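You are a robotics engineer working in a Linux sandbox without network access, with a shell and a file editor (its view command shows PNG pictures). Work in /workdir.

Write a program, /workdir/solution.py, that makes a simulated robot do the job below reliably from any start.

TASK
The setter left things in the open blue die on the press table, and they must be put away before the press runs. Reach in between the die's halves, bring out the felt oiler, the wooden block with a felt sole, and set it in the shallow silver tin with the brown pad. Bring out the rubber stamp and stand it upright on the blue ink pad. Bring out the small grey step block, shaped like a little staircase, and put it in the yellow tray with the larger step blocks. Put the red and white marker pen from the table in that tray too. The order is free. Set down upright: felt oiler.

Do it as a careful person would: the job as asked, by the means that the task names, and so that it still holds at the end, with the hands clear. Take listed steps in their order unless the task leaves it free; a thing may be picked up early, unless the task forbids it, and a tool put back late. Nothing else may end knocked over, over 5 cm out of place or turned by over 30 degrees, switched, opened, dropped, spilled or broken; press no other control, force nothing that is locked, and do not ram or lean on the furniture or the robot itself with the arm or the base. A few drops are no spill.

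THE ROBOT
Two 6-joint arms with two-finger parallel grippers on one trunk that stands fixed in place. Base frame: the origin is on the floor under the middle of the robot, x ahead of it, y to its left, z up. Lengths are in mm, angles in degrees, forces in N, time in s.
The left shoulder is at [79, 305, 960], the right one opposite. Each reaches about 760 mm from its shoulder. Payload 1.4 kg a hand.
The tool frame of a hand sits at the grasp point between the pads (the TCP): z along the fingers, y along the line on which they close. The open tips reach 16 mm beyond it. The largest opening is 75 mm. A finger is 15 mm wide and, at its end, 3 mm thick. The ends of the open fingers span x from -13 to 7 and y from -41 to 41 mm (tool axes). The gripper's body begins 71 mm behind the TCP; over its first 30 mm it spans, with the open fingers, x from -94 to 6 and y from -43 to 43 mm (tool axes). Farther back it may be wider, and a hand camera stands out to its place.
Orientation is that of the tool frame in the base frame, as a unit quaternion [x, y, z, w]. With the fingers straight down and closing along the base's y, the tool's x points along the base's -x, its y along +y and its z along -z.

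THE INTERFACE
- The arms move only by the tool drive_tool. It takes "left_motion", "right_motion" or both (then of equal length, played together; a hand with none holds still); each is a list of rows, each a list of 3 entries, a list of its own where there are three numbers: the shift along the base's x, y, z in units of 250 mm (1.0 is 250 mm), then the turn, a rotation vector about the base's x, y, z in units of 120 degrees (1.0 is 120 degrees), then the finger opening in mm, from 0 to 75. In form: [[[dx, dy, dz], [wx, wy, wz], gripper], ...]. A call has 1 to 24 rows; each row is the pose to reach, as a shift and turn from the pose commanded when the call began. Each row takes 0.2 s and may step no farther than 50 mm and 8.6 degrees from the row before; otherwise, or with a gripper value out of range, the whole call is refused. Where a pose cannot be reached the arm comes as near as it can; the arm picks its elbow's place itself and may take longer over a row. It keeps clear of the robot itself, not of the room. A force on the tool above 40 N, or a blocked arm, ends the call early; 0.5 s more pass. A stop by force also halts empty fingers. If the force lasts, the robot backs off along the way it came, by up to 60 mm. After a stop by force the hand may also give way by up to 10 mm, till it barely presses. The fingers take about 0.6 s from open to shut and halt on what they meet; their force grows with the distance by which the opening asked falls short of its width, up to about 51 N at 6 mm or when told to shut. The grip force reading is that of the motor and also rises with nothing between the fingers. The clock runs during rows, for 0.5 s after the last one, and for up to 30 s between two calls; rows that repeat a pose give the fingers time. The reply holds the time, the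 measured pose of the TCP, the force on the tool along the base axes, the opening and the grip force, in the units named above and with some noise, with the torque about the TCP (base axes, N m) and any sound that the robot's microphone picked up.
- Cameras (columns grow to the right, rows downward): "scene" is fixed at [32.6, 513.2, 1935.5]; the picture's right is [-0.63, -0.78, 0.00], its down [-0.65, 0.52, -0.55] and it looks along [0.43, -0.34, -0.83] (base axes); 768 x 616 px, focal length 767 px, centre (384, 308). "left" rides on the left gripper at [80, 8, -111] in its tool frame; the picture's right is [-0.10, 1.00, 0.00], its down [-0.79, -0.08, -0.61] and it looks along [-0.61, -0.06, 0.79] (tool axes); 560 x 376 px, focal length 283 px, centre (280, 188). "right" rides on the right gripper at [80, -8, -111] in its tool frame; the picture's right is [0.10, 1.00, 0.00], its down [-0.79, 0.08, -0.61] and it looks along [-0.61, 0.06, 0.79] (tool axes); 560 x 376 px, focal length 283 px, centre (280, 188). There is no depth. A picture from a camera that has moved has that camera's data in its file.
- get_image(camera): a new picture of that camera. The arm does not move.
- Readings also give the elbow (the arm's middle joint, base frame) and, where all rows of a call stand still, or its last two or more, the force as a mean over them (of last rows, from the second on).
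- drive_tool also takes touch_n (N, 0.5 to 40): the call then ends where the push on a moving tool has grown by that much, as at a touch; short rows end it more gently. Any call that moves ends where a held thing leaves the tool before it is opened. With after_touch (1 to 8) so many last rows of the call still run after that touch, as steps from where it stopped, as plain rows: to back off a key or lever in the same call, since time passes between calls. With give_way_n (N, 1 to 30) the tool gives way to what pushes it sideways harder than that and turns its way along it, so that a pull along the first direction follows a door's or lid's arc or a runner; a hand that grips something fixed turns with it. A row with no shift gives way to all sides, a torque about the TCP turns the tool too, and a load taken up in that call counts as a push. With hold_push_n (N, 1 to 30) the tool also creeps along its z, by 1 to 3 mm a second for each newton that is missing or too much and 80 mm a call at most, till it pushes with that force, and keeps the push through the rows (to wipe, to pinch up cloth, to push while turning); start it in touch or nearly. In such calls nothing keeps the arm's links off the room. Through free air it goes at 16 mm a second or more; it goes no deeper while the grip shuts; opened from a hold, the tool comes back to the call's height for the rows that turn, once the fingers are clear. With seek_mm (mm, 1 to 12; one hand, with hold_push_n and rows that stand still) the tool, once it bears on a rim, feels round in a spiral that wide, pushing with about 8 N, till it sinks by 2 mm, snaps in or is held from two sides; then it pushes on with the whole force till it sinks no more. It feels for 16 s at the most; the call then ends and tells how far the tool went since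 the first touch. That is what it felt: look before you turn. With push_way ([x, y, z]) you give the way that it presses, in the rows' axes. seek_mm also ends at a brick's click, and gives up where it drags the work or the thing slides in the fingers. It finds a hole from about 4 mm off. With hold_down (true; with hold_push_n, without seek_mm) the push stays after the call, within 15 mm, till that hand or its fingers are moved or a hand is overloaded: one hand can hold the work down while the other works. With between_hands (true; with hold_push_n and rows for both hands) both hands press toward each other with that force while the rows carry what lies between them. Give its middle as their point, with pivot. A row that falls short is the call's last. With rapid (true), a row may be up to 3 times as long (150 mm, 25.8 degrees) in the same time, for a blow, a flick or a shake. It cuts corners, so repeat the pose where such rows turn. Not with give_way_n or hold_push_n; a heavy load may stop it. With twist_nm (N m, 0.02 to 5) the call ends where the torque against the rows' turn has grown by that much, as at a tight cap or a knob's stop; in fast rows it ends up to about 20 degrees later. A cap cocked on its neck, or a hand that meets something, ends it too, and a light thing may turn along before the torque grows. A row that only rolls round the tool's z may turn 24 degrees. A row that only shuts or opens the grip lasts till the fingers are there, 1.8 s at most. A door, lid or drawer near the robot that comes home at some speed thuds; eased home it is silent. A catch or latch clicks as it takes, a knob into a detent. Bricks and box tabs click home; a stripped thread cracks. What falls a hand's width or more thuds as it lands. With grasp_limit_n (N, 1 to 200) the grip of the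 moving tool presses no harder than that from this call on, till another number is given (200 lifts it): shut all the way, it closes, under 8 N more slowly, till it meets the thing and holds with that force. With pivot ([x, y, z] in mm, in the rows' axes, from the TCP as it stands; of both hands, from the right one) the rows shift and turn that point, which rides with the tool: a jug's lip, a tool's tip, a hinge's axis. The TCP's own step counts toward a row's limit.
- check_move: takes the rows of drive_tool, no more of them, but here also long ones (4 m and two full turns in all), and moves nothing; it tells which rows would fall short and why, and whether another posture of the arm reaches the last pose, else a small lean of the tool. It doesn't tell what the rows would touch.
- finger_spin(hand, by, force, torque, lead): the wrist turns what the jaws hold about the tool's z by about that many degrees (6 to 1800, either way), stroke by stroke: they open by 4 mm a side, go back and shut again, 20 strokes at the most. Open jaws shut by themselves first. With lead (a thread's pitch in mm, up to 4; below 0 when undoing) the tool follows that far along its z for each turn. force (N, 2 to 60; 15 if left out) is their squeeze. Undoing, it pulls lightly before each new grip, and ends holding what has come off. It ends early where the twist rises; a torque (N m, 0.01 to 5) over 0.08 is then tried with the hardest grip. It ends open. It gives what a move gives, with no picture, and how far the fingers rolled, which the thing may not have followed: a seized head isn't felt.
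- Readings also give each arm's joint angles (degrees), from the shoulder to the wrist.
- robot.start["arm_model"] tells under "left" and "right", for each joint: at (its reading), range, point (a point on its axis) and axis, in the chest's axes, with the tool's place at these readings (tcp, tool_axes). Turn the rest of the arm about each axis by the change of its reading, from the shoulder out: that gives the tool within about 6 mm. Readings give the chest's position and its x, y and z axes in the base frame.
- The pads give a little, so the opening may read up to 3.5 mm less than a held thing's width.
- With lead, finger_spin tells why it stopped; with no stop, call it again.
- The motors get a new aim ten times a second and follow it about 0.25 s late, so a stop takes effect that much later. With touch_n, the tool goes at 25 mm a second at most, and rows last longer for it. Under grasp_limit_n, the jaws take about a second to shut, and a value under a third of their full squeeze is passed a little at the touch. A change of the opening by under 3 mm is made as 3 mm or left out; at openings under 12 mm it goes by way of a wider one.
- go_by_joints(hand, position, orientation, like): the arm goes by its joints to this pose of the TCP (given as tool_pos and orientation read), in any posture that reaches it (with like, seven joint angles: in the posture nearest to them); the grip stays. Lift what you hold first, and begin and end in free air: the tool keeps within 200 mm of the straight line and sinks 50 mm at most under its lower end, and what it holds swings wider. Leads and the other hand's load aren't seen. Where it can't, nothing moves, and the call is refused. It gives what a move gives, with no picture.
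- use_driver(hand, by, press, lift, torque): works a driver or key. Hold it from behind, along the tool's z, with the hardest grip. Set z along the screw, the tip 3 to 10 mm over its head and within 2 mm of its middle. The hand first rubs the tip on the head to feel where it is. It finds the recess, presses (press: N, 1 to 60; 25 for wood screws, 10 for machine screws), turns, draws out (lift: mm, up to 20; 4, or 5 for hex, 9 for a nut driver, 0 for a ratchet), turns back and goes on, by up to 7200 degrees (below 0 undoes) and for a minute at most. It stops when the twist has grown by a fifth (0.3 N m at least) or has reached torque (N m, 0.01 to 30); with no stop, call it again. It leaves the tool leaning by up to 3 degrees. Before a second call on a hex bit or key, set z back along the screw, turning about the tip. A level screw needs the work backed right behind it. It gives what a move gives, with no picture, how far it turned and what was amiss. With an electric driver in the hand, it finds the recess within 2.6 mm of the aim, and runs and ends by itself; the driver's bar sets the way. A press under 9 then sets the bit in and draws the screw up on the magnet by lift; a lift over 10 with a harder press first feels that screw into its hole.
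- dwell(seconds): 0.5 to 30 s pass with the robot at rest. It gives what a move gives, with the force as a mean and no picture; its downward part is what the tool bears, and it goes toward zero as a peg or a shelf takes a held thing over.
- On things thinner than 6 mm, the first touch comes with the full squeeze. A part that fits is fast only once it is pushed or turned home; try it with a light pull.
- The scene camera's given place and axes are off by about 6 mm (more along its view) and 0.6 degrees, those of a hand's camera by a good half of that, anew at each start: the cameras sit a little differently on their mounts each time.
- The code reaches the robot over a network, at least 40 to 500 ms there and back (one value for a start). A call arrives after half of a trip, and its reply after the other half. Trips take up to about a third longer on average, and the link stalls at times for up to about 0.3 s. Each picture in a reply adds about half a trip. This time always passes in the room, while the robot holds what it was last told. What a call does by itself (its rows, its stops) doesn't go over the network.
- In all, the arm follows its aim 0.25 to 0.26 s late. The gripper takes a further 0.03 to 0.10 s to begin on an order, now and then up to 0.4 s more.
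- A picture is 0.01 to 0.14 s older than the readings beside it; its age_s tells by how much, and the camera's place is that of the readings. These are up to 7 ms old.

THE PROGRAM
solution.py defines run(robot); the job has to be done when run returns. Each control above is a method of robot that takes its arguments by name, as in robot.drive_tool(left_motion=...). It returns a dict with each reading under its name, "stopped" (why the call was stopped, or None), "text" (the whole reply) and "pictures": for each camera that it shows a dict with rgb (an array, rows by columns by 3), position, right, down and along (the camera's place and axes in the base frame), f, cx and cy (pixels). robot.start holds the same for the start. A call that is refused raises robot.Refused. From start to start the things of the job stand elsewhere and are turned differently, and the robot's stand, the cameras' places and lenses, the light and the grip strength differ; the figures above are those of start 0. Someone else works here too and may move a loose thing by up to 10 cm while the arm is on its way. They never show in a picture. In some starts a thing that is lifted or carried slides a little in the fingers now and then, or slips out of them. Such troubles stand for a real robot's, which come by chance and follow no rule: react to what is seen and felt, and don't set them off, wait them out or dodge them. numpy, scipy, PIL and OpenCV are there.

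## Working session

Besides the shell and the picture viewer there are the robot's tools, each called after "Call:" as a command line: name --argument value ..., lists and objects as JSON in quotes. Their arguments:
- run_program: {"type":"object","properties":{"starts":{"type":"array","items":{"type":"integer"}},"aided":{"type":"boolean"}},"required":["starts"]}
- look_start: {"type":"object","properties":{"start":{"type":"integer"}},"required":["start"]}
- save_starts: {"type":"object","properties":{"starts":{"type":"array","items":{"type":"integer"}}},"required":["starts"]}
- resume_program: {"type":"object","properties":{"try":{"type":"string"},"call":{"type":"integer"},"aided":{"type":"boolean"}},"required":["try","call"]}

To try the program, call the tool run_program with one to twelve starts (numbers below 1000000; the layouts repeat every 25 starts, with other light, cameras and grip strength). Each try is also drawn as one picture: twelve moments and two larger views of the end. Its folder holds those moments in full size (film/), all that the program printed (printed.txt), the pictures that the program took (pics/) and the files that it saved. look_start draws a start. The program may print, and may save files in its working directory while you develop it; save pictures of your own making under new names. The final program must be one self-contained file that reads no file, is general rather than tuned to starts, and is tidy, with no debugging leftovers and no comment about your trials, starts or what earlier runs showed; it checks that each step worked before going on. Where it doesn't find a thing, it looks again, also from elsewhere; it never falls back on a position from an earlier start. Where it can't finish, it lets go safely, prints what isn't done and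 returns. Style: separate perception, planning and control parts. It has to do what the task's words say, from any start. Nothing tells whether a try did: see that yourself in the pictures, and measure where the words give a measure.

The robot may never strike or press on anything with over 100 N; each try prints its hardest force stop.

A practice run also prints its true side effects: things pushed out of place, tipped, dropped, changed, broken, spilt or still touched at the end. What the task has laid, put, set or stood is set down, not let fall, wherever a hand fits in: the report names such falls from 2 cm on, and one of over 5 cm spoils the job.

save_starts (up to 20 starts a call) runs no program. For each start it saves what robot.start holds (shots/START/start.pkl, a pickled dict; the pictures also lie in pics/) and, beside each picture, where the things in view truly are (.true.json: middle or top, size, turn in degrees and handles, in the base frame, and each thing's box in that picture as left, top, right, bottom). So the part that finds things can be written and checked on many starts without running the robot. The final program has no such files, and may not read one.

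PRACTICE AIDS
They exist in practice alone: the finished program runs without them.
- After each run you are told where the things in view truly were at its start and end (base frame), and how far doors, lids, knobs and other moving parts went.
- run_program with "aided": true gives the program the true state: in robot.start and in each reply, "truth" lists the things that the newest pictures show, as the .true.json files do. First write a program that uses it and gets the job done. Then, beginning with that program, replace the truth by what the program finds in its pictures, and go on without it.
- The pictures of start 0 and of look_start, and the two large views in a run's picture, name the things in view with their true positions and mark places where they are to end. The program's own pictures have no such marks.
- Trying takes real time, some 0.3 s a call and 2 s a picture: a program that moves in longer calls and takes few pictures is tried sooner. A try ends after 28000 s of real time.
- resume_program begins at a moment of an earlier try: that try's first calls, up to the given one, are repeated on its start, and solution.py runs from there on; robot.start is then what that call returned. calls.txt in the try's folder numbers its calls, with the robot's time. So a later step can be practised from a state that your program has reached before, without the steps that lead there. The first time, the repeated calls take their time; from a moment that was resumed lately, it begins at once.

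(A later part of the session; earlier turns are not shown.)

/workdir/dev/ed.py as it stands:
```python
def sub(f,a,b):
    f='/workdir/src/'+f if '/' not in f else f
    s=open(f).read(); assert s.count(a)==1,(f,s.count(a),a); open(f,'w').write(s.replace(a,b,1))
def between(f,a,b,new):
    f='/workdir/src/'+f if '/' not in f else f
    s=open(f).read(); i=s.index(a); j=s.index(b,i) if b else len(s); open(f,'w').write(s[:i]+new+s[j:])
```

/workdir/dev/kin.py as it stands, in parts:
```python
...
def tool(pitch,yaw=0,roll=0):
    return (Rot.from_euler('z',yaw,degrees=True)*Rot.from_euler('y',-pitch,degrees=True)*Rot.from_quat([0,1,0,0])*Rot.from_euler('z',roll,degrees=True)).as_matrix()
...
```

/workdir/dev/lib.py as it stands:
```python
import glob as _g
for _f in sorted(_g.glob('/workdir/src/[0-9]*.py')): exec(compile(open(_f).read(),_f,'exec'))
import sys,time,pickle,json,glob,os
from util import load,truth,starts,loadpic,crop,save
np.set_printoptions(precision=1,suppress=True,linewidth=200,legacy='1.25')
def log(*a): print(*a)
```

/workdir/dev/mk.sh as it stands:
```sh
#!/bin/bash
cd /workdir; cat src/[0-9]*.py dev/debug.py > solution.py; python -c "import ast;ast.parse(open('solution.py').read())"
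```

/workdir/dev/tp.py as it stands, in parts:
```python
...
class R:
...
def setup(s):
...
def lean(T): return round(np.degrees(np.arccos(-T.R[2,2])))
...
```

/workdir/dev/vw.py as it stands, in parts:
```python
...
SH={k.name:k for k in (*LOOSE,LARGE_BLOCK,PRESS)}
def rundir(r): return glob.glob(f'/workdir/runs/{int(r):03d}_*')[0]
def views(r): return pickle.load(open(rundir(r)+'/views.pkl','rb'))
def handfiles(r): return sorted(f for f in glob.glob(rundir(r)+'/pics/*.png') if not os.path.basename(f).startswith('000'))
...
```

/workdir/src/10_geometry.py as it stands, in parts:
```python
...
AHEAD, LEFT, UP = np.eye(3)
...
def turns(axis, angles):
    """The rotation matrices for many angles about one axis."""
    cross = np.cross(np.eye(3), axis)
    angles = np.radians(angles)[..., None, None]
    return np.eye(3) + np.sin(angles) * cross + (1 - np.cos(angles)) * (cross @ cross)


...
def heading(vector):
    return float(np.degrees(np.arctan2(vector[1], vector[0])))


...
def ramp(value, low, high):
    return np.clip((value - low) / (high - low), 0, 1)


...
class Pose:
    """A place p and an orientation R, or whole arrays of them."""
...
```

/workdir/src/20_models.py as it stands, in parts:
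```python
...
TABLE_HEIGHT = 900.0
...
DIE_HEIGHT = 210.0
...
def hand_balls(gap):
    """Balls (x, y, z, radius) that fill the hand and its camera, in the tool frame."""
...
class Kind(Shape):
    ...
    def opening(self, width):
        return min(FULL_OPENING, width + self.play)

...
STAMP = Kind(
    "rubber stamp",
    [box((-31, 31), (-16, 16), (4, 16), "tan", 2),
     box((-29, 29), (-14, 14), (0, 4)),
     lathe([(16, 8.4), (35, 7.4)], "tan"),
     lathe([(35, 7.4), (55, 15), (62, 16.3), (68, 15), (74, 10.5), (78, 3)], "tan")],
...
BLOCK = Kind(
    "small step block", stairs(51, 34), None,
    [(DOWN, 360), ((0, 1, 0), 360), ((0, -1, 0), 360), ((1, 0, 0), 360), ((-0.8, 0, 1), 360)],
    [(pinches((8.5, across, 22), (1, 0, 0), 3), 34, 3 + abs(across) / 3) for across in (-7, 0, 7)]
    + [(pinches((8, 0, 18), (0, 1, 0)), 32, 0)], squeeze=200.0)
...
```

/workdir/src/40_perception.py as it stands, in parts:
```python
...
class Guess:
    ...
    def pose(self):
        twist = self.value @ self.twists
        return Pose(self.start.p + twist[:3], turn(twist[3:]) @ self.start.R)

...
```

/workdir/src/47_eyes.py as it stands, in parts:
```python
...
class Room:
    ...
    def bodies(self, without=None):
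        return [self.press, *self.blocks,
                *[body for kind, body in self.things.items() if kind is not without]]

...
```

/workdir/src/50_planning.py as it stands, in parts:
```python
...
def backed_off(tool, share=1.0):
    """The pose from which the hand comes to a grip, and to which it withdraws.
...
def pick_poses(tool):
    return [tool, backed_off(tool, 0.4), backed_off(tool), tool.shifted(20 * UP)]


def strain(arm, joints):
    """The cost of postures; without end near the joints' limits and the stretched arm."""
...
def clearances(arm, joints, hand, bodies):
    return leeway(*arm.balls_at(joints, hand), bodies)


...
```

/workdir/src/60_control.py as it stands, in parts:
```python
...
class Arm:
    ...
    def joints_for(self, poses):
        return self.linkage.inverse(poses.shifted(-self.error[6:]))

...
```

```bash
cd /workdir/dev; cat > t.py <<'E'
from tp import *
for s in (2,4):
    room,arms,pl=setup(s); print('start',s,room.press.pose.p)
    for k in (STAMP,BLOCK):
        th=room.things[k]; T=th.pose@k.grips
        print(k.name,len(T),th.pose.p, heading(th.pose.R[:,0]))
        for a in arms:
            J=np.stack([a.joints_for(p) for p in pick_poses(T)],1); st=strain(a,J); ok=np.isfinite(st).all(1)
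            print(' ',a.side,np.isfinite(st).sum(0),ok.sum())
            ok=np.isfinite(st[:,0])
            if ok.any():
                hand=hand_balls(k.opening(k.widths.max()))
                c=clearances(a,np.nan_to_num(J[ok]),hand,room.bodies(k)); 
                for i,cc,j in list(zip(np.flatnonzero(ok),c,J[ok]))[:8]:
                    w=np.unravel_index(cc.argmin(),cc.shape)
                    print('    ',i,k.widths[i],lean(T[i]),j[0].round(),j[:,2].round(),cc.min(1).round(1),hand[w[1]-14] if w[1]>=14 else w[1])
E
export OMP_NUM_THREADS=1 OPENBLAS_NUM_THREADS=1; timeout 100 python t.py
```

```text
start 2 [600. 130. 900.]
rubber stamp 1378 [ 690.  130. 1110.] -90.0
  left [78 65 55 75] 55
     71 32 80 [ 20.  43.  38.  20. 109.   4.] [38. 23. nan nan] [ 9.4 -1.9 17.  17. ] 13
     72 32 85 [ 20.  37.  52.   6. 110.   2.] [52. 47. 31. 43.] [  9.2  11.9 -22.1  17. ] 13
     73 32 90 [ 20.  35.  61.  -6. 110.  -0.] [61. 60. 53. 55.] [ 2. 17. -8. 11.] 13
     74 32 95 [ 20.  33.  68. -17. 110.  -2.] [68. 69. 65. 63.] [-6.1 17.   9.5  0.7] [  88.   -8. -122.   22.]
     75 32 100 [ 20.  33.  73. -27. 110.  -4.] [73. 75. 75. 69.] [-15.1  17.   17.   -8.8] [  88.   -8. -122.   22.]
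     76 32 105 [ 20.  34.  77. -37. 110.  -5.] [77. 81. 82. 73.] [-24.9   7.7  17.  -17.6] [  88.    8. -122.   22.]
     77 32 110 [ 20.  35.  80. -46. 109.  -7.] [80. 85. 89. 76.] [-35.5  -3.3  17.  -25.4] [  88.    8. -122.   22.]
     78 32 115 [ 20.  38.  81. -55. 108.  -9.] [81. 87. 94. 78.] [-46.6 -16.4  17.  -32.3] [  88.    8. -122.   22.]
  right [ 0  5 21  0] 0
small step block 222 [ 690.   20. 1110.] -90.0
  left [21 20 17 17] 17
     16 34 84 [ 32.  55.  28.  14. 122.   4.] [28. nan nan nan] [ 3.6 17.  17.  17. ] [  5. -37.  14.   2.]
     17 34 87 [ 32.  51.  39.   4. 122.   2.] [39. 36. nan 26.] [ 4.3 15.1 17.   9.7] [  5. -37.  14.   2.]
     18 34 90 [ 32.  48.  46.  -4. 122.  -0.] [46. 45. 37. 38.] [ 4.8 15.  17.   9. ] [  3.5 -38.5  -5.    3.5]
     19 34 93 [ 32.  47.  51. -12. 122.  -2.] [51. 52. 48. 45.] [ 4.  14.5 17.   4.2] [-14. -26. -90.  21.]
     20 34 96 [ 32.  47.  55. -19. 122.  -4.] [55. 58. 56. 50.] [-0.9 14.  17.  -0.9] [  88.    8. -122.   22.]
     21 34 99 [ 33.  46.  59. -26. 122.  -6.] [59. 62. 63. 54.] [-6.3  9.5 17.  -6.3] [  88.    8. -122.   22.]
     22 34 102 [ 33.  47.  61. -32. 122.  -8.] [61. 66. 68. 57.] [-12.    7.5  17.  -12. ] [  88.    8. -122.   22.]
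     23 34 105 [ 33.  47.  63. -38. 121.  -9.] [63. 68. 72. 59.] [-17.9   6.9  17.  -17.9] [  88.   -8. -122.   22.]
  right [17 16 14 13] 13
     18 34 90 [ 34.  54.  35.   0. 124.   0.] [35. 34. nan 18.] [ 4.7 15.  17.   9. ] [  3.5 -38.5  -5.    3.5]
     19 34 93 [ 34.  52.  42.  -8. 124.  -2.] [42. 44. 38. 34.] [ 4.  14.5 17.   4.2] [-14. -26. -90.  21.]
     20 34 96 [ 35.  51.  48. -16. 124.  -4.] [48. 50. 48. 41.] [-0.9 14.  17.  -0.9] [  88.   -8. -122.   22.]
     21 34 99 [ 35.  51.  51. -23. 124.  -6.] [51. 55. 56. 46.] [-6.3  9.5 17.  -6.3] [  88.    8. -122.   22.]
     22 34 102 [ 35.  51.  54. -29. 124.  -8.] [54. 59. 62. 49.] [-11.9   7.5  17.  -11.9] [  88.   -8. -122.   22.]
     23 34 105 [ 35.  51.  56. -36. 123. -10.] [56. 62. 66. 52.] [-17.9   6.9  17.  -17.9] [  88.   -8. -122.   22.]
     24 34 108 [ 35.  52.  58. -41. 123. -12.] [58. 64. 70. 54.] [-20.6   2.6  17.  -24.2] [  88.   -8. -122.   22.]
     46 34 90 [ 34.  58.  28.   4. 124.   0.] [28. 27. nan nan] [ 2.  13.8 17.  17. ] [  88.    8. -122.   22.]
start 4 [ 650. -220.  900.]
rubber stamp 1378 [ 740. -220. 1110.] -90.0
  left [0 0 0 0] 0
  right [66 61 47 59] 45
     72 32 85 [ 9. 49. 32. 14. 99.  1.] [32. 25. nan nan] [ 9.2 11.8 17.  17. ] [  88.    8. -122.   22.]
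     73 32 90 [ 9. 43. 47. -0. 99. -0.] [47. 46. 39. 37.] [ 2. 17. -8. 11.] 13
     74 32 95 [  9.  41.  56. -12.  99.  -1.] [56. 58. 56. 49.] [-6.1 17.   9.4  0.7] [  88.    8. -122.   22.]
     75 32 100 [  9.  40.  62. -22.  99.  -2.] [62. 65. 67. 57.] [-15.1  17.   17.   -8.8] [  88.   -8. -122.   22.]
     76 32 105 [  9.  40.  66. -32.  99.  -2.] [66. 71. 75. 62.] [-24.9   7.7  17.  -17.6] [  88.   -8. -122.   22.]
     77 32 110 [  9.  42.  69. -41.  98.  -3.] [69. 76. 81. 65.] [-35.5  -3.3  17.  -25.4] [  88.    8. -122.   22.]
     78 32 115 [  9.  44.  71. -49.  98.  -4.] [71. 78. 87. 67.] [-46.6 -16.4  17.  -32.3] [  88.   -8. -122.   22.]
     79 32 120 [  9.  46.  71. -57.  98.  -4.] [71. 79. 90. 68.] [-40.8 -31.    9.8 -38.2] [  88.   -8. -122.   22.]
small step block 222 [ 740. -330. 1110.] -90.0
  left [0 0 0 0] 0
  right [29 28 25 26] 25
     14 34 78 [-4. 46. 39. 17. 86. -1.] [39. 30. nan 23.] [ 2.2 10.  17.   9. ] [  5. -37.  14.   2.]
     15 34 81 [-4. 43. 48.  9. 86. -1.] [48. 44. 27. 38.] [ 2.9 11.  -1.2  8.8] 13
     16 34 84 [-4. 40. 54.  1. 86. -0.] [54. 52. 44. 47.] [ 3.6 12.4  7.9  8.8] [  5. -37.  14.   2.]
     17 34 87 [-4. 39. 60. -6. 86. -0.] [60. 59. 54. 54.] [ 4.3 15.1 17.   9.6] [  5. -37.  14.   2.]
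     18 34 90 [ -4.  38.  64. -12.  86.  -0.] [64. 65. 62. 59.] [ 4.8 15.  17.   9. ] [  3.5 -38.5  -5.    3.5]
     19 34 93 [ -4.  37.  68. -18.  86.   0.] [68. 70. 69. 63.] [ 4.  14.5 17.   4.2] [-14. -26. -90.  21.]
     20 34 96 [ -4.  37.  71. -24.  86.   0.] [71. 74. 74. 67.] [-0.9 14.  17.  -0.9] [  88.    8. -122.   22.]
     21 34 99 [ -4.  37.  74. -30.  86.   1.] [74. 77. 79. 70.] [-6.3  9.5 17.  -6.3] [  88.   -8. -122.   22.]
```

```bash
cd /workdir/dev; python - <<'E'
from ed import *
f='50_planning.py'
between(f,'def backed_off(','def pick_poses(','''def backed_off(tool, share=1.0):
    """The pose from which the hand comes to a grip, and to which it withdraws.

    A level hand also nods there, unless it is high up: that lifts the camera under it.
    """
    level = ramp(-tool.R[..., 2, 0], 0.75, 0.95)
    low = 1 - ramp(tool.p[..., 2] - TABLE_HEIGHT - DIE_HEIGHT, 20, 45)
    return Pose(tool.p + share * (26 * UP - 60 * tool.R[..., 2]),
                tool.R @ turns(LEFT, 12 * min(share, 1) * level * low))


''')
E
export OMP_NUM_THREADS=1 OPENBLAS_NUM_THREADS=1; (timeout 200 python tp.py "[2,0]" > o1.txt 2>&1 & timeout 200 python tp.py "[4,5]" > o2.txt 2>&1; wait); cat o1.txt o2.txt; bash mk.sh
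```

```text
start 2 [600. 130. 900.] 4
   pen 0 left 29 lean 33 33 to [ 396. -100.  905.] [ 74.  37.  90. -29.] [ 74.  38.  82. -40.] 6s
   block 0 right 51 lean 93 33 to [ 461. -100.  918.] [ 42.  -8. 124.  -2.] [ 89.  37. 105.  24.] 1s
   oiler 1 left 32 lean 85 85 to [347. 550. 900.] [73. -6. 99.  1.] [150. -61.  27. -10.] 3s
   oiler 0 left 6 lean 20 20 to [381. 268. 910.] [ 93.  55. 105.  49.] [110.  47.  95.  13.] 0s
   stamp 1 left 25 lean 85 85 to [377. 385. 900.] [ 52.   6. 110.   2.] [170. -55.  61.  -3.] 4s
   stamp 0 left 4 lean 25 25 to [382. 136. 914.] [109.  49. 103.  30.] [100.  50.  82. -18.] 1s
start 0 [650. 280. 900.] 4
   pen 0 left 27 lean 25 18 to [446.  50. 906.] [ 66.  54. 105.  89.] [ 77.  55.  83. -55.] 4s
   block 0 left 45 lean 87 37 to [513.  59. 916.] [ 50.  -2. 105.   1.] [74. 35. 99. 12.] 1s
   oiler 1 left 36 lean 85 85 to [397. 700. 900.] [49.  3. 81. -1.] [120. -54.  42.  -6.] 2s
   oiler 0 left 8 lean 35 35 to [440. 450. 910.] [ 66.  46.  69. -34.] [106.  31.  76. -21.] 0s
   stamp 1 left 36 lean 90 90 to [397. 700. 900.] [51. -2. 92. -0.] [121. -61.  41.  -0.] 5s
   stamp 0 left 5 lean 35 35 to [387. 274. 914.] [ 66.  45.  77. -19.] [113.  46. 115.  43.] 0s
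start 4 [ 650. -220.  900.] 4
   pen 0 right 28 lean 21 16 to [ 430. -467.  905.] [ 67.  59. 104.  88.] [ 86.  61. 103.  75.] 5s
   block 0 right 41 lean 84 34 to [ 510. -450.  916.] [54.  1. 86. -0.] [84. 35. 84. -9.] 2s
   oiler 1 right 48 lean 90 90 to [397. 200. 900.] [ 42.  -2. 109.  -0.] [ 94. -53. 144.  -0.] 1s
   oiler 0 left 8 lean 35 35 to [443. -21. 910.] [108.  48.  58. -63.] [ 72.  47. 113.  37.] 0s
   stamp 1 right 37 lean 90 90 to [ 397. -700.  900.] [47. -0. 99. -0.] [121. -61.  41.  -0.] 4s
   stamp 0 right 4 lean 35 35 to [ 404. -220.  914.] [ 66.  45.  77. -19.] [111.  40. 108.  28.] 0s
start 5 [650. 280. 900.] 4
   pen 0 left 27 lean 25 18 to [440.  50. 905.] [ 66.  54.  76. -88.] [ 77.  56.  83. -55.] 4s
   block 0 left 45 lean 87 37 to [513.  59. 916.] [ 50.  -2. 105.   1.] [74. 35. 99. 12.] 1s
   oiler 1 left 36 lean 85 85 to [397. 700. 900.] [49.  3. 81. -1.] [120. -54.  42.  -6.] 2s
   oiler 0 left 8 lean 35 35 to [440. 450. 910.] [ 66.  46.  69. -34.] [106.  31.  76. -21.] 0s
   stamp 1 left 38 lean 90 90 to [397. 700. 900.] [51. -2. 92.  0.] [121. -61.  41.  -0.] 5s
   stamp 0 left 6 lean 35 35 to [408. 251. 914.] [ 59.  53.  69. -34.] [108.  45. 114.  40.] 0s
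```

Call:
run_program --starts '[2,4]' --aided true

```text
start 2: the program ran to its end; ended at 594 s after 189 calls; force stops 0; side effects: none; picture: runs/012_start2/film.png
truly, at the start (base frame, mm): felt oiler middle [687.0, 230.0, 1133.0], turned -90.0 degrees; oil tin top [381.0, 268.0, 904.0], turned -173.0 degrees; rubber stamp middle [690.0, 130.0, 1149.0], turned -90.0 degrees; ink pad top [382.0, 136.0, 914.0], turned -180.0 degrees; small step block middle [690.0, 20.0, 1127.0], turned -90.0 degrees; parts tray middle [400.0, -100.0, 937.0], turned -90.0 degrees; marker pen middle [536.0, 87.0, 909.0], turned 128.0 degrees; oil pad tin middle [381.0, 268.0, 908.0], turned -173.0 degrees; ink pad middle [382.0, 100.0, 908.0], turned -180.0 degrees; large step block middle [350.0, -138.0, 924.0], turned -91.0 degrees; clamp nut middle [612.0, 472.0, 946.0], turned -90.0 degrees; front die strap middle [612.0, 490.0, 928.0], turned -90.0 degrees; large step block middle [430.0, -138.0, 924.0], turned -83.0 degrees; large step block middle [350.0, -63.0, 924.0], turned -95.0 degrees; large step block middle [430.0, -63.0, 924.0], turned -81.0 degrees; front heel block middle [612.0, 555.0, 909.0], turned -90.0 degrees
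truly, at the end (base frame, mm): felt oiler middle [687.0, 230.0, 1133.0], turned -90.0 degrees; oil tin top [381.0, 268.0, 904.0], turned -173.0 degrees; rubber stamp middle [690.0, 130.0, 1149.0], turned -90.0 degrees; ink pad top [382.0, 136.0, 914.0], turned -180.0 degrees; small step block middle [348.0, 384.0, 993.0], turned 180.0 degrees; parts tray middle [400.0, -100.0, 937.0], turned -90.0 degrees; marker pen middle [395.0, -103.0, 913.0], turned 91.0 degrees; oil pad tin middle [381.0, 268.0, 908.0], turned -173.0 degrees; ink pad middle [382.0, 100.0, 908.0], turned -180.0 degrees; clamp nut middle [612.0, 472.0, 946.0], turned -90.0 degrees; front die strap middle [612.0, 490.0, 928.0], turned -90.0 degrees; front heel block middle [612.0, 555.0, 909.0], turned -90.0 degrees
truly, parts that move: die lifter pad slides from 0 (shut) to 52 (open) mm: -0 at the start, -0 to -0 on the way, -0 at the end
RESULT marker pen True
Setback: the small step block slipped out of the fingers.
Setback: the left arm was stopped (stopped in row 3 (left hand): the force on the tool changed by as much as was asked; the commanded pose now lies on the row's line, as far along as the tool got).
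Setback: the left arm was stopped (stopped in row 4 (left hand): the force on the tool changed by as much as was asked; the commanded pose now lies on the row's line, as far along as the tool got).
Setback: the small step block slipped out of the fingers.
s(kind, home), look):
           ~~~~~~~~~~~~~^^^^^^^^^^^^^^^^^^^^^^^^^^^^^^^^^^^^^^^^^^^^^^^^^^^
  File "solution.py", line 1762, in put_down
    self.go(arm, tool.shifted(places.hover * UP))
    ~~~~~~~^^^^^^^^^^^^^^^^^^^^^^^^^^^^^^^^^^^^^^
  File "solution.py", line 1643, in go
    self.travel(arm, arm.joints_for(pose))
    ~~~~~~~~~~~^^^^^^^^^^^^^^^^^^^^^^^^^^^
  File "solution.py", line 1629, in travel
    path = self.planner.route(arm, joints)
  File "solution.py", line 1406, in route
    slack = clearances(arm, paths, hand, bodies)
  File "solution.py", line 1206, in clearances
    return leeway(*arm.balls_at(joints, hand), bodies)
  File "solution.py", line 1201, in leeway
    gaps = np.min([body.distance(points, 80.0) for body in bodies + [STAND]], axis=0)
                   ~~~~~~~~~~~~~^^^^^^^^^^^^^^
  File "solution.py", line 242, in distance
    gaps = np.minimum(gaps, solid.distance(points))
                            ~~~~~~~~~~~~~~^^^^^^^^
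  File "solution.py", line 142, in distance
    return (points @ self.planes[:, :3].T + self.planes[:, 3]).max(-1)
           ~~~~~~~~~~~~~~~~~~~~~~~~~~~~~~~~~~~~~~~~~~~~~~~~~~~~~~~^^^^
    return umr_maximum(a, axis, None, out, keepdims, initial, where)
  File "solution.py", line 1970, in _alarm
    def _alarm(*a): raise _Late()
                    ^^^^^^^^^^^^^
<run_path>._Late

cpu 277.833452171 real 1000.0133714675903

start 4: the program ran to its end; ended at 733 s after 208 calls; force stops 0; side effects: none; picture: runs/012_start4/film.png
truly, at the start (base frame, mm): felt oiler middle [737.0, -120.0, 1133.0], turned -90.0 degrees; oil tin top [443.0, -21.0, 904.0], turned -2.0 degrees; rubber stamp middle [740.0, -220.0, 1149.0], turned -90.0 degrees; ink pad top [404.0, -220.0, 914.0], turned -90.0 degrees; small step block middle [740.0, -330.0, 1127.0], turned -90.0 degrees; parts tray middle [443.0, -469.0, 937.0], turned -100.0 degrees; marker pen middle [554.0, -199.0, 909.0], turned 104.0 degrees; ink pad middle [440.0, -220.0, 908.0], turned -90.0 degrees; large step block middle [400.0, -424.0, 924.0], turned -104.0 degrees; large step block middle [387.0, -498.0, 924.0], turned -101.0 degrees; large step block middle [479.0, -437.0, 924.0], turned -91.0 degrees; large step block middle [466.0, -511.0, 924.0], turned -92.0 degrees; oil pad tin middle [443.0, -21.0, 908.0], turned -2.0 degrees; strap clamp middle [660.0, 400.0, 910.0], turned -86.0 degrees; front heel block middle [662.0, 205.0, 909.0], turned -90.0 degrees; front die strap middle [662.0, 140.0, 928.0], turned -90.0 degrees
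truly, at the end (base frame, mm): felt oiler middle [441.0, -23.0, 935.0], turned -4.0 degrees; oil tin top [444.0, -21.0, 904.0], turned -2.0 degrees; rubber stamp middle [740.0, -220.0, 1149.0], turned -90.0 degrees; ink pad top [404.0, -220.0, 914.0], turned -90.0 degrees; small step block middle [512.0, -472.0, 921.0], turned -114.0 degrees; parts tray middle [444.0, -469.0, 937.0], turned -99.0 degrees; marker pen middle [436.0, -463.0, 912.0], turned -99.0 degrees; die lifter pad middle [880.0, -220.0, 1104.0], slid to -0.0 (shut 0.0, open 52.0); ink pad middle [440.0, -220.0, 908.0], turned -90.0 degrees; large step block middle [479.0, -437.0, 924.0], turned -91.0 degrees; oil pad tin middle [444.0, -21.0, 908.0], turned -2.0 degrees; large step block middle [397.0, -423.0, 924.0], turned -107.0 degrees; large step block middle [467.0, -511.0, 924.0], turned -92.0 degrees
truly, parts that move: die lifter pad slides from 0 (shut) to 52 (open) mm: -0 at the start, -0 to -0 on the way, -0 at the end
RESULT marker pen True
RESULT small step block True
RESULT felt oiler True
Setback: the rubber stamp is not where it was.
Setback: the rubber stamp is not where it was.
Setback: the rubber stamp is not where it was.
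Setback: the rubber stamp is not where it was.
~~~~~~^^^^^^
  File "solution.py", line 1859, in advance
    self.pick(move.arm, kind, move.grip)
    ~~~~~~~~~^^^^^^^^^^^^^^^^^^^^^^^^^^^
  File "solution.py", line 1724, in pick
    tool, width = self.aim(arm, kind, grip), kind.widths[grip]
                  ~~~~~~~~^^^^^^^^^^^^^^^^^
  File "solution.py", line 1711, in aim
    self.go(arm, backed_off(tool, share))
    ~~~~~~~^^^^^^^^^^^^^^^^^^^^^^^^^^^^^^
  File "solution.py", line 1643, in go
    self.travel(arm, arm.joints_for(pose))
    ~~~~~~~~~~~^^^^^^^^^^^^^^^^^^^^^^^^^^^
  File "solution.py", line 1632, in travel
    arm.follow(path, 0.7 if arm.held else 1.0)
    ~~~~~~~~~~^^^^^^^^^^^^^^^^^^^^^^^^^^^^^^^^
  File "solution.py", line 1531, in follow
    if not self._drive(*poses[0].offset(poses[1:]), **options):
           ~~~~~~~~~~~^^^^^^^^^^^^^^^^^^^^^^^^^^^^^^^^^^^^^^^^
  File "solution.py", line 1503, in _drive
    reply = self.robot.drive_tool(**{f"{self.side}_motion": rows}, **options)
  File "solution.py", line 1963, in call
    reply = getattr(s.r, name)(**kw); _S["n"] += 1
    return self._answer()
           ~~~~~~~~~~~~^^
    nap()
    ~~~^^
       ~~~~~~~~~~~~~^^^^^^^^^^^^^^^^^^^^
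  File "solution.py", line 1970, in _alarm
    def _alarm(*a): raise _Late()
                    ^^^^^^^^^^^^^
<run_path>._Late

cpu 224.749304949 real 1000.0062279701233
```

```bash
cd /workdir; for d in $(ls -d runs/* | tail -2); do echo $d; grep -v "  see \|large\|    d \|settled\|register\|mount\|lower" $d/log.txt | sed 's/err \[[^]]*\]//' | cut -c1-200 | head -90; done
```

```text
runs/012_start2
[10 15s]   miss yellow tray 0.0 0.0
[10 15s]   miss ink pad 0.0 0.0
[10 15s]   miss oil tin 0.0 0.0
[10 15s]   miss marker pen 0.0 0.0
[10 15s]   miss felt oiler 0.0 0.0
[10 15s]   miss rubber stamp 0.0 0.0
[10 15s] PLAN marker pen 0 left 27.0 [ 390.5 -102.   905. ] [ 26.   32.6  79.6  34.7  89.3 -29.3] [ 47.8  39.   66.   48.9  73.9 -39.4]
[13 48s]   view left True  [('tray', [7.0, -1.0, 0.0]), ('pen', [-2.0, 4.0, 1.0]), ('stamp', [0.0, 6.0, 0.0])]
[15 53s]   view left True  [('tray', [5.0, -3.0, 0.0]), ('pen', [-3.0, 4.0, 1.0])]
[19 61s]   grip marker pen tool [524.   95.1 922. ] true (array([536.,  87., 909.]), 128.0, 0) force [-0.8  0.4  8.5]
[20 63s]   gap 15.6 18
[24 70s]   placing 20.6 [ 395.2 -103.1  905. ] 0 [ 48.1  39.3  67.3  45.6  73.8 -38.5]
[26 84s]   grip 0.86 0.78 1 [-5.4 -0.   5.2] [ 0.  -0.3  0.1]
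[26 84s]   view left True  [('tray', [-6.0, -4.0, 0.0])]
[26 84s]   placing 23.3 [ 384.9 -104.2  905. ] 0 [ 48.4  37.7  69.3  45.6  73.6 -39.3]
[35 104s]   release marker pen tool [387.6 -95.2 922.1] true (array([ 397., -104.,  914.]), 90.0, 10) force [-0.3  0.1  4.2]
[40 110s]   view left False  [('tray', [-7.0, 6.0, 0.0])]
[40 110s] RESULT marker pen True
[42 120s]   miss small step block 0.0 0.0
[42 120s]   view left True  [('oiler', [7.0, 2.0, 0.0]), ('stamp', [-13.0, 4.0, 0.0]), ('block', [4.0, 1.0, 0.0])]
[47 150s]   view right True  [('oiler', [5.0, 12.0, 0.0]), ('stamp', [7.0, 11.0, 0.0]), ('block', [5.0, 7.0, 0.0])]
[47 150s] PLAN small step block 0 left 57.9 [458.1 -82.2 916.3] [ 32.7  52.9  38.9  -1.8 127.3  -0. ] [ 43.   41.6  65.1  34.6  79.3 -13.1]
[52 176s]   view left True  [('oiler', [-1.0, 6.0, 0.0]), ('stamp', [-2.0, 4.0, 0.0]), ('block', [1.0, 5.0, 0.0])]
[54 179s]   view left True  [('stamp', [2.0, 6.0, 0.0]), ('block', [0.0, 3.0, 0.0])]
[59 189s]   grip small step block tool [ 682.2   15.3 1133. ] true (array([ 690.,   20., 1127.]), -90.0, 0) force [-7.5  3.6 -2.9]
[60 190s]   gap 33.8 34
[66 201s]   placing 63.8 [361.1 354.9 916. ] 0 [-20.9  14.4 102.2  63.5  90.1  69.3]
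[71 222s]   grip 0.75 0.96 9 [5.6 3.  5.6] [ 0.4 -1.7 -1.2]
[71 222s]   view left True  []
[72 222s]   placing 66.8 [346.2 339.8 916. ] 0 [-21.6  13.3 102.7  65.1  88.7  67.4]
[77 235s]   release small step block tool [359.  368.1 927.6] true (array([352., 356., 916.]), 0.0, 90) force [2.3 2.5 7.9]
[80 241s] PLAN small step block 2 left 109.4 [375.7 404.  916. ] [-20.   11.3 106.   62.7  90.   70.3] [ -7.5  10.5 107.   62.5  90.  -97. ]
[82 272s]   view left True  [('tin', [-3.0, 2.0, 0.0]), ('block', [-3.0, 2.0, 0.0])]
[86 280s]   grip small step block tool [357.1 364.1 922.2] true (array([352., 356., 916.]), 0.0, 90) force [0.4 0.5 2. ]
[87 282s]   gap 33.8 34
[90 287s]   placing 19.0 [375.7 404.  916. ] 0 [ -7.5  10.3 107.9  61.3  89.7 -96.8]
[93 304s]   ! stopped in row 19 (left hand): the held thing left the tool; the commanded pose is now the measured one None []
[93 304s] SETBACK the small step block slipped out of the fingers
[98 314s]   miss small step block 0.0 0.0
[98 314s]   view left True  [('tin', [-2.0, -0.0, 0.0]), ('block', [-3.0, 0.0, 0.0])]
[100 346s]   view left True  [('tin', [-2.0, -0.0, 0.0]), ('block', [-3.0, -0.0, 0.0])]
[100 346s] PLAN small step block 1 left 75.6 [ 351.7 -333.2  900. ] [  2.9  15.4 107.3  61.8 110.5 -77.2] [ 70.9  59.3  55.2  -1.3 114.5  10.1]
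[103 367s]   view left True  [('tin', [-4.0, 0.0, 0.0]), ('block', [-4.0, 2.0, 0.0])]
[106 373s]   grip small step block tool [362.5 380.4 923.9] true (array([374., 385., 916.]), -171.0, 90) force [ 0.1 -0.5  1.8]
[107 375s]   gap 42.1 34
[110 380s]   placing 15.5 [ 351.7 -333.2  900. ] 0 [ 71.1  59.6  54.5  -0.5 114.8  10.2]
[116 406s]   grip 0.75 1.0 9 [ 4.2 -3.6 -1.3] [-1.1 -3.3 -0.4]
[116 406s]   view left False  []
[117 406s]   placing 17.2 [ 351.7 -333.2  900. ] 0 [ 70.   61.7  46.9   8.1 112.1  10.7]
[126 426s]   ! stopped in row 3 (left hand): the force on the tool changed by as much as was asked; the commanded pose now lies on the row's line, as far along as the tool got None []
[126 426s] SETBACK the left arm was stopped (stopped in row 3 (left hand): the force on the tool changed by as much as was asked; the commanded pose now lies on the row's line, as far along as the too
[126 426s]   placing 51.3 [ 351.7 -333.2  900. ] 0 [ 70.   61.7  46.9   8.1 112.1  10.7]
[129 432s]   grip 0.83 1.0 1 [0.1 2.9 2.3] [ 1.8 -1.  -0.3]
[129 432s]   view left True  []
[130 432s]   placing 55.8 [ 351.7 -333.2  900. ] -4 [ 71.   61.9  48.6   3.5 115.4   9.6]
[139 451s]   ! stopped in row 4 (left hand): the force on the tool changed by as much as was asked; the commanded pose now lies on the row's line, as far along as the tool got None []
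[139 451s] SETBACK the left arm was stopped (stopped in row 4 (left hand): the force on the tool changed by as much as was asked; the commanded pose now lies on the row's line, as far along as the too
[140 454s]   placing 53.2 [360.8 386.9 900. ] 0 [ -3.  -23.7 159.  -16.8 115.5  12. ]
[145 476s]   grip 0.8 1.0 1 [ 5.9 -0.1  3.5] [ 0.2 -3.  -0.7]
[145 476s]   view left True  [('oiler', [-2.0, 6.0, 0.0]), ('stamp', [-3.0, 5.0, 0.0])]
[146 476s]   placing 53.3 [360.8 386.9 900. ] 0 [ -3.4 -23.5 154.6  -9.3 114.7  12.5]
[149 485s]   ! stopped in row 6 (left hand): the held thing left the tool; the commanded pose is now the measured one None []
[149 485s] SETBACK the small step block slipped out of the fingers
[153 492s]   miss small step block 0.0 0.0
[153 492s]   view left True  [('tin', [-1.0, -1.0, 0.0]), ('block', [-2.0, -0.0, 0.0])]
[155 504s]   view left True  [('tin', [-1.0, -1.0, 0.0]), ('block', [-2.0, 0.0, 0.0])]
[155 504s] PLAN small step block 1 left 63.8 [375.8 387.  900. ] [-22.4  12.8 105.3  61.9  90.   99.3] [-14.3  22.1  93.   64.9  90.  -13.9]
[159 526s]   view left True  [('block', [-4.0, -0.0, 0.0])]
[162 533s]   grip small step block tool [378.6 382.6 917.8] true (array([376., 389., 917.]), -59.0, 0) force [-0.3  0.4  0.7]
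[163 534s]   gap 32.0 32
[166 540s]   placing 9.0 [375.8 387.  900. ] 0 [-14.2  22.1  93.   64.7  90.5 -13.5]
[169 552s]   grip 0.74 1.0 9 [-1.3 -0.2 -0.1] [-0.2 -0.3 -0.2]
[169 552s]   view left True  [('tin', [-4.0, -0.0, 0.0])]
[170 552s]   placing 12.6 [375.8 387.  900. ] -4 [-14.7  18.6  97.1  60.6  89.4 -14.3]
[176 567s]   release small step block tool [366.3 387.7 915.3] true (array([380., 387., 919.]), 180.0, 4) force [-2.  -0.5  5.1]
[179 573s] PLAN small step block 0 left 40.4 [ 483.4 -115.1  909.5] [-19.7  -6.5 129.5  23.6  79.1 -15.9] [ 45.9  44.7  62.2  33.4  88.4 -34.3]
[181 578s]   view left True  [('pad', [2.0, 2.0, -1.0]), ('tin', [-1.0, -0.0, 0.0]), ('block', [-2.0, -0.0, 0.0])]
[183 582s]   view left True  [('tin', [0.0, -2.0, 0.0]), ('block', [-2.0, -0.0, 0.0])]
[185 587s]   grip small step block tool [370.6 386.3 918.2] true (array([380., 387., 917.]), 180.0, 0) force [-0.3  1.4  1.1]
[186 588s]   gap 32.0 32
[189 594s]   placing 36.3 [ 483.4 -115.1  909.5] 0 [ 46.   44.7  62.3  33.5  88.8 -34.2]
[189 594s] cpu 277.833452171 real 1000.0133714675903
runs/012_start4
[10 23s]   miss yellow tray 0.0 0.0
[10 23s]   miss ink pad 0.0 0.0
[10 23s]   miss oil tin 0.0 0.0
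[10 23s]   miss marker pen 0.0 0.0
[10 23s]   miss felt oiler 0.0 0.0
[10 23s]   miss rubber stamp 0.0 0.0
[10 23s] PLAN marker pen 0 right 26.0 [ 438.8 -472.   906.1] [ 10.9  33.1  76.3  51.   74.5 -91.5] [-25.1  20.4  91.7  54.4 101.9  75. ]
[13 55s]   view right True  [('pad', [-1.0, 4.0, -1.0]), ('tin', [2.0, 4.0, 0.0]), ('pen', [-0.0, -1.0, 1.0])]
[15 61s]   view right True  [('pad', [-2.0, 4.0, -1.0]), ('pen', [-1.0, 0.0, 1.0])]
[22 76s]   grip marker pen tool [ 548.6 -205.3  923.3] true (array([ 554., -199.,  909.]), 104.0, 0) force [ 1.6 -1.1  8. ]
[23 79s]   gap 15.6 18
[26 86s]   placing 18.0 [ 438.8 -472.   906.1] 0 [-25.   19.8  93.8  53.8 101.9  75.1]
[32 116s]   grip 0.89 0.75 1 [-2.3  0.2  3. ] [-0.3  0.3  0.1]
[32 116s]   miss yellow tray 0.57 0.5
[32 116s]   view right False  []
[35 129s]   grip 0.88 0.75 1 [-0.1  0.1  0.3] [ 0.  -0.8 -0.1]
[35 129s]   miss yellow tray 0.0 0.0
[35 129s]   view right True  [('tray', [-0.0, -2.0, 0.0])]
[37 136s]   grip 0.87 0.75 1 [-0.1  0.1 -0. ] [-0.   0.1 -0.2]
[37 136s]   view right True  [('tray', [3.0, -2.0, 0.0])]
[37 136s]   placing 22.7 [ 442.9 -470.   906.1] 0 [-25.   20.8  90.2  56.6 101.5  75. ]
[45 165s]   release marker pen tool [ 437.4 -463.8  916.9] true (array([ 436., -463.,  912.]), -99.0, 51) force [-1.   0.6  4.1]
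[49 172s]   view right True  [('tray', [-4.0, -4.0, 0.0]), ('pen', [-3.0, -2.0, 2.0])]
[49 172s] RESULT marker pen True
[52 190s]   miss small step block 0.0 0.0
[52 190s]   view right True  [('oiler', [8.0, 2.0, 0.0])]
[54 204s]   miss small step block 0.0 0.0
[54 204s]   view right True  [('oiler', [7.0, 1.0, 0.0]), ('block', [5.0, -2.0, 0.0])]
[56 221s]   view right True  [('oiler', [4.0, -1.0, 0.0]), ('block', [-0.0, -2.0, 0.0])]
[56 221s] PLAN small step block 0 right 39.1 [ 500.7 -484.6  916.3] [-4.4 38.3 58.3 -0.6 88.9 -0.1] [-26.4  28.2  83.4  35.5  81.2 -13.3]
[58 228s]   view right True  [('oiler', [2.0, -1.0, 0.0]), ('block', [0.0, -2.0, 0.0])]
[60 243s]   view right True  [('block', [-2.0, -3.0, 0.0])]
[62 249s]   grip small step block tool [ 730.4 -341.4 1132.8] true (array([ 740., -330., 1127.]), -90.0, 0) force [-3.8 -0.2  0. ]
[63 251s]   gap 33.8 34
[70 266s]   placing 25.4 [ 500.7 -484.6  916.3] 0 [-26.3  28.1  83.7  34.7  81.5 -12.6]
[74 284s]   grip 0.66 0.97 9 [-9.6  0.3  4.5] [ -0.1 -22.8  -0.2]
[74 284s]   miss yellow tray 0.58 0.46
[74 284s]   view right True  []
[76 292s]   grip 0.79 0.95 2 [ 8.  -0.1 -2. ] [-0.1 22.1 -0.1]
[76 292s]   miss yellow tray 0.0 0.0
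[76 292s]   view right True  [('tray', [-9.0, 2.0, 0.0]), ('pen', [-6.0, -1.0, 2.0])]
[78 302s]   grip 0.78 1.0 1 [-0.   0.   0.3] [ 0.2  0.5 -0. ]
[78 302s]   view right True  [('tray', [-2.0, -1.0, 0.0]), ('pen', [-1.0, -6.0, 2.0])]
[78 302s]   placing 29.3 [ 507.9 -478.8  916.3] 0 [-23.4  27.6  83.9  34.4  91.5   2.2]
[87 327s]   release small step block tool [ 516.2 -492.4  933. ] true (array([ 525., -479.,  927.]), -114.0, 51) force [-3.9  0.1  0.4]
[91 334s]   view right True  [('tray', [-2.0, -4.0, 0.0])]
[91 334s] RESULT small step block True
[91 334s] PLAN felt oiler 1 right 45.8 [403.2 201.9 900. ] [ 18.5  47.   47.   -4.  107.2  -0. ] [ 68.7  49.   94.1 -53.1 144.3   0. ]
[93 345s]   view right False  [('oiler', [-0.0, -9.0, 0.0])]
[95 351s]   miss felt oiler 0.58 0.85
[95 351s]   view right False  [('oiler', [5.0, -14.0, 0.0])]
[104 371s]   grip felt oiler tool [ 742.4 -133.7 1138.9] true (array([ 737., -120., 1133.]), -90.0, 0) force [-7.  -1.  -1.9]
[105 373s]   gap 59.3 60
[108 380s]   placing 22.4 [403.2 201.9 900. ] 4 [ 68.3  46.8  92.9 -42.7 143.4   5.2]
[112 398s]   grip 0.46 0.93 9 [-2.4  1.1  1.9] [-0.2 -0.1  0.5]
[112 398s]   view right False  []
[113 398s]   placing 23.4 [403.2 201.9 900. ] 4 [ 68.3  46.8  92.9 -42.7 143.4   5.2]
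[116 410s]   release felt oiler tool [405.6 204.6 933.4] true (array([396., 218., 923.]), -75.0, 1) force [-2.  -4.5  3.9]
[119 417s] PLAN felt oiler 0 left 8.0 [446.3 -17.2 910.5] [  6.6  10.5 106.1  49.2  57.6 -64.8] [ 43.8  33.6  73.   45.2 111.7  34.6]
[125 448s]   view left True  [('tray', [2.0, -8.0, 0.0]), ('oiler', [5.0, -2.0, 0.0])]
[127 453s]   miss ink pad 0.27 1.0
[127 453s]   miss oil tin 0.33 1.0
[127 453s]   view left True  [('tray', [2.0, -7.0, 0.0]), ('oiler', [5.0, -2.0, 0.0])]
[133 468s]   grip felt oiler tool [402.6 214.2 929.3] true (array([398., 216., 923.]), -75.0, 0) force [-1.  -0.2  2. ]
[134 471s]   gap 44.5 45
[137 478s]   placing 5.1 [446.3 -17.2 910.5] 0 [ 43.5  35.3  70.3  46.2 111.6  34.1]
[140 488s]   grip 0.91 0.85 1 [-1.1 -0.1 -3.8] [ 0.4 -0.5 -0.3]
[140 488s]   view left True  [('tin', [5.0, 0.0, 0.0])]
[140 488s]   placing 7.2 [447.9 -20.9 910.5] 0 [ 43.3  38.2  66.1  48.4 112.   34.7]
[146 502s]   release felt oiler tool [450.2 -22.6 937.3] true (array([441., -23., 935.]), -4.0, 1) force [ 0.  -0.7  1. ]
[150 509s]   view left True  [('pad', [5.0, 2.0, -1.0]), ('tin', [5.0, -0.0, 0.0]), ('oiler', [8.0, -1.0, -2.0])]
[150 509s] RESULT felt oiler True
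[155 531s]   miss rubber stamp 0.0 0.0
[155 531s]   view right True  []
[157 536s]   miss rubber stamp 0.0 0.0
[157 536s]   view right True  [('stamp', [-11.0, -4.0, 0.0])]
[159 541s]   miss rubber stamp 0.57 1.0
[159 541s]   view right True  []
[161 546s]   miss rubber stamp 0.0 0.0
[161 546s]   view right True  [('stamp', [-13.0, -3.0, 0.0])]
[163 552s]   view right True  [('stamp', [3.0, -2.0, 0.0])]
[163 552s] PLAN rubber stamp 1 right 37.2 [ 397.8 -323.   900. ] [ 8.  41.9 50.3 -2.3 99.5 -0. ] [-10.5  -8.4 175.  -76.6  80.1  -0. ]
[165 561s]   miss rubber stamp 0.57 0.28
[165 561s]   view right True  []
[165 561s] SETBACK the rubber stamp is not where it was
[168 568s]   miss rubber stamp 0.0 0.0
[168 568s]   view right True  []
[171 579s]   miss rubber stamp 0.0 0.0
[174 592s]   view right True  [('stamp', [-18.0, -3.0, 0.0])]
[174 592s] PLAN rubber stamp 1 right 23.6 [ 408.9 -713.2  900. ] [ 5.7 37.  53.4  4.6 90.  -0. ] [-59.1  27.5 119.9 -51.7  61.6  -2.7]
```

```bash
cd /workdir/dev; python - <<'E'
from ed import *
sub('/workdir/dev/vw.py',"def rundir(r): return glob.glob(f'/workdir/runs/{int(r):03d}_*')[0]","def rundir(r):\n    a,_,b=str(r).partition(':'); return glob.glob(f'/workdir/runs/{int(a):03d}_start{b}*')[0]")
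E
python vw.py 12:4 32,74,93,95,112,155,159,165,174 3 1.0 1; grep "^\[\(9[0-3]\|14[6-9]\|7[0-2]\) " ../runs/012_start2/log.txt | grep "  d " | cut -c1-170; grep "^\[\(6[2-9]\|7[0-9]\|8[0-9]\) " ../runs/012_start4/log.txt | grep "  d " | cut -c1-170
```

```text
[70 222s]     d l 6 [370.8 378.2 981.3] 0 F [-0.5 -0.5 -3. ] gap 25.1 held [12.1  3.6  4.9] z 969.0 (4.0, 89)
[90 287s]     d l 8 [ 358.1  365.2 1008.7] 1 F [-2.1 -0.5 -5.4] gap 33.8 held [ 1.7 -4.3  0.9] z 1003.0 (0.0, 90)
[91 294s]     d l 23 [ 328.1  364.6 1001.5] 1 F [ 1.1  0.4 -1.4] gap 33.8 held [-3.7 -3.3  0.7] z 996.0 (-60.0, 90)
[92 299s]     d l 23 [330.7 381.3 992. ] 1 F [-0.5  0.8 -1.9] gap 33.8 held [-6.4  0.9  0. ] z 987.0 (-120.0, 90)
[93 304s]     d l 23 [366.2 381.6 981.9] 1 F [-0.3  0.4 -0.5] gap 0.0 held [-2.   1.  60.9] z 916.0 (-171.0, 90)
[147 482s]     d l 5 [360.4 377.7 983.6] 62 F [-2.6 -2.  -5.7] gap 33.4 held [-1.7 -4.   0.9] z 969.0 (-60.0, 8)
[148 483s]     d l 4 [363.6 377.9 988.3] 61 F [-2.9 -0.7 -5.2] gap 33.4 held [-1.  -4.2  1. ] z 973.0 (-60.0, 8)
[149 485s]     d l 6 [374.7 379.7 970.1] 65 F [ 0.  -0.9  0.2] gap 0.0 held [33.3 -0.9 17.4] z 917.0 (-59.0, 0)
[62 249s]     d r 6 [ 730.4 -341.4 1132.8] 84 F [-3.8 -0.2  0. ] gap 69.9 
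[63 251s]     d r 3 [ 731.3 -340.7 1132.9] 84 F [-0.1  0.1  2.1] gap 33.8 
[64 253s]     d r 6 [ 732.5 -340.8 1135.2] 82 F [-9.  -0.2 -4.5] gap 33.8 held [0.7 2.3 2.6] z 1128.0 (-95.0, 3)
[65 255s]     d r 5 [ 731.4 -340.6 1136.8] 82 F [ 7.3 -0.9  1.4] gap 33.8 held [2.3 2.1 2.9] z 1128.0 (-95.0, 3)
[66 257s]     d r 5 [ 732.3 -340.7 1138.8] 82 F [ 0.3 -1.  -1.9] gap 33.8 held [2.4 2.2 2.9] z 1130.0 (-95.0, 3)
[67 259s]     d r 5 [ 733.8 -341.  1143.7] 83 F [ 0.3  0.  -4.3] gap 33.8 held [2.4 2.6 3.2] z 1135.0 (-95.0, 2)
[68 261s]     d r 4 [ 733.8 -341.  1150.3] 84 F [-1.7  0.  -5.3] gap 33.8 held [3.1 2.6 3.2] z 1141.0 (-95.0, 1)
[69 264s]     d r 8 [ 670.1 -335.5 1176.2] 75 F [ 9.8 -0.7  1.9] gap 33.8 held [1.6 0.9 3.3] z 1167.0 (-95.0, 10)
[70 266s]     d r 4 [ 669.9 -334.  1170.9] 74 F [-2.8 -0.2 -4.3] gap 33.8 held [0.5 1.3 2.2] z 1163.0 (-95.0, 10)
[71 278s]     d r 14 [ 511.4 -404.8 1129.6] 58 F [ 4.6 -0.6  0.3] gap 33.8 held [-2.5  2.7  1.5] z 1124.0 (-111.0, 28)
[72 282s]     d r 14 [ 501.7 -491.1 1046.8] 37 F [-5.   3.1 -4.9] gap 33.8 held [-2.7  0.4  2.5] z 1038.0 (-100.0, 47)
[73 284s]     d r 5 [ 513.8 -495.1 1024. ] 35 F [-3.7  0.6 -3.3] gap 33.8 held [-2.4 -0.9  2.3] z 1015.0 (-99.0, 50)
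[75 292s]     d r 13 [ 371.4 -441.8 1021.8] 39 F [ 1.7 -2.5 -2. ] gap 33.8 held [ 3.3 -1.8  3. ] z 1015.0 (-112.0, 46)
[77 302s]     d r 11 [ 397.4 -436.4 1050. ] 27 F [-4.2  1.9 -5.7] gap 33.8 held [-0.4  2.1 -2.9] z 1043.0 (-127.0, 58)
[79 310s]     d r 12 [ 511.7 -488.7 1021.5] 33 F [-5.3  2.9 -6.2] gap 33.8 held [ 2.2  8.5 -5.5] z 1015.0 (-115.0, 53)
[80 312s]     d r 4 [ 514.2 -491.  1023.5] 34 F [ 1.6  0.8 -1.6] gap 33.8 held [ 2.7  7.7 -4.7] z 1016.0 (-114.0, 52)
[81 314s]     d r 6 [ 513.5 -491.7  976.7] 33 F [ 6.1 -1.9 -0.8] gap 33.8 held [ 1.3  9.1 -4.7] z 970.0 (-114.0, 53)
[82 316s]     d r 4 [ 513.9 -491.8  979.3] 34 F [ 0.8 -0.2 -4.2] gap 33.8 held [ 0.8  8.6 -3.6] z 972.0 (-114.0, 52)
[83 317s]     d r 4 [ 514.6 -490.7  982. ] 34 F [ 3.  -1.4 -3.4] gap 33.8 held [ 0.9  7.3 -4.1] z 975.0 (-114.0, 52)
[84 321s]     d r 7 [ 512.2 -491.3  939.2] 35 F [ 4.  -0.5 -1.1] gap 33.8 held [-0.5  8.8 -2.9] z 932.0 (-114.0, 51)
[85 323s]     d r 4 [ 512.5 -492.   935.8] 35 F [ 0.5 -0.2 -1.5] gap 33.8 held [-0.9  7.6 -3.2] z 929.0 (-115.0, 51)
[86 325s]     d r 4 [ 514.3 -492.   933.4] 35 F [-3.6  2.  -1.4] gap 33.8 held [-1.4  7.6 -3.4] z 927.0 (-114.0, 51)
[87 327s]     d r 4 [ 516.2 -492.4  933. ] 35 F [-3.9  0.1  0.4] gap 33.8 held [-1.8  7.1 -3.4] z 927.0 (-114.0, 51)
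[88 329s]     d r 3 [ 514.5 -494.4  932.7] 35 F [-4.5  0.9  2. ] gap 48.6 
[89 332s]     d r 11 [ 492.7 -477.6  998.5] 35 F [ 0.9 -0.7 -1.7] gap 48.6 
```

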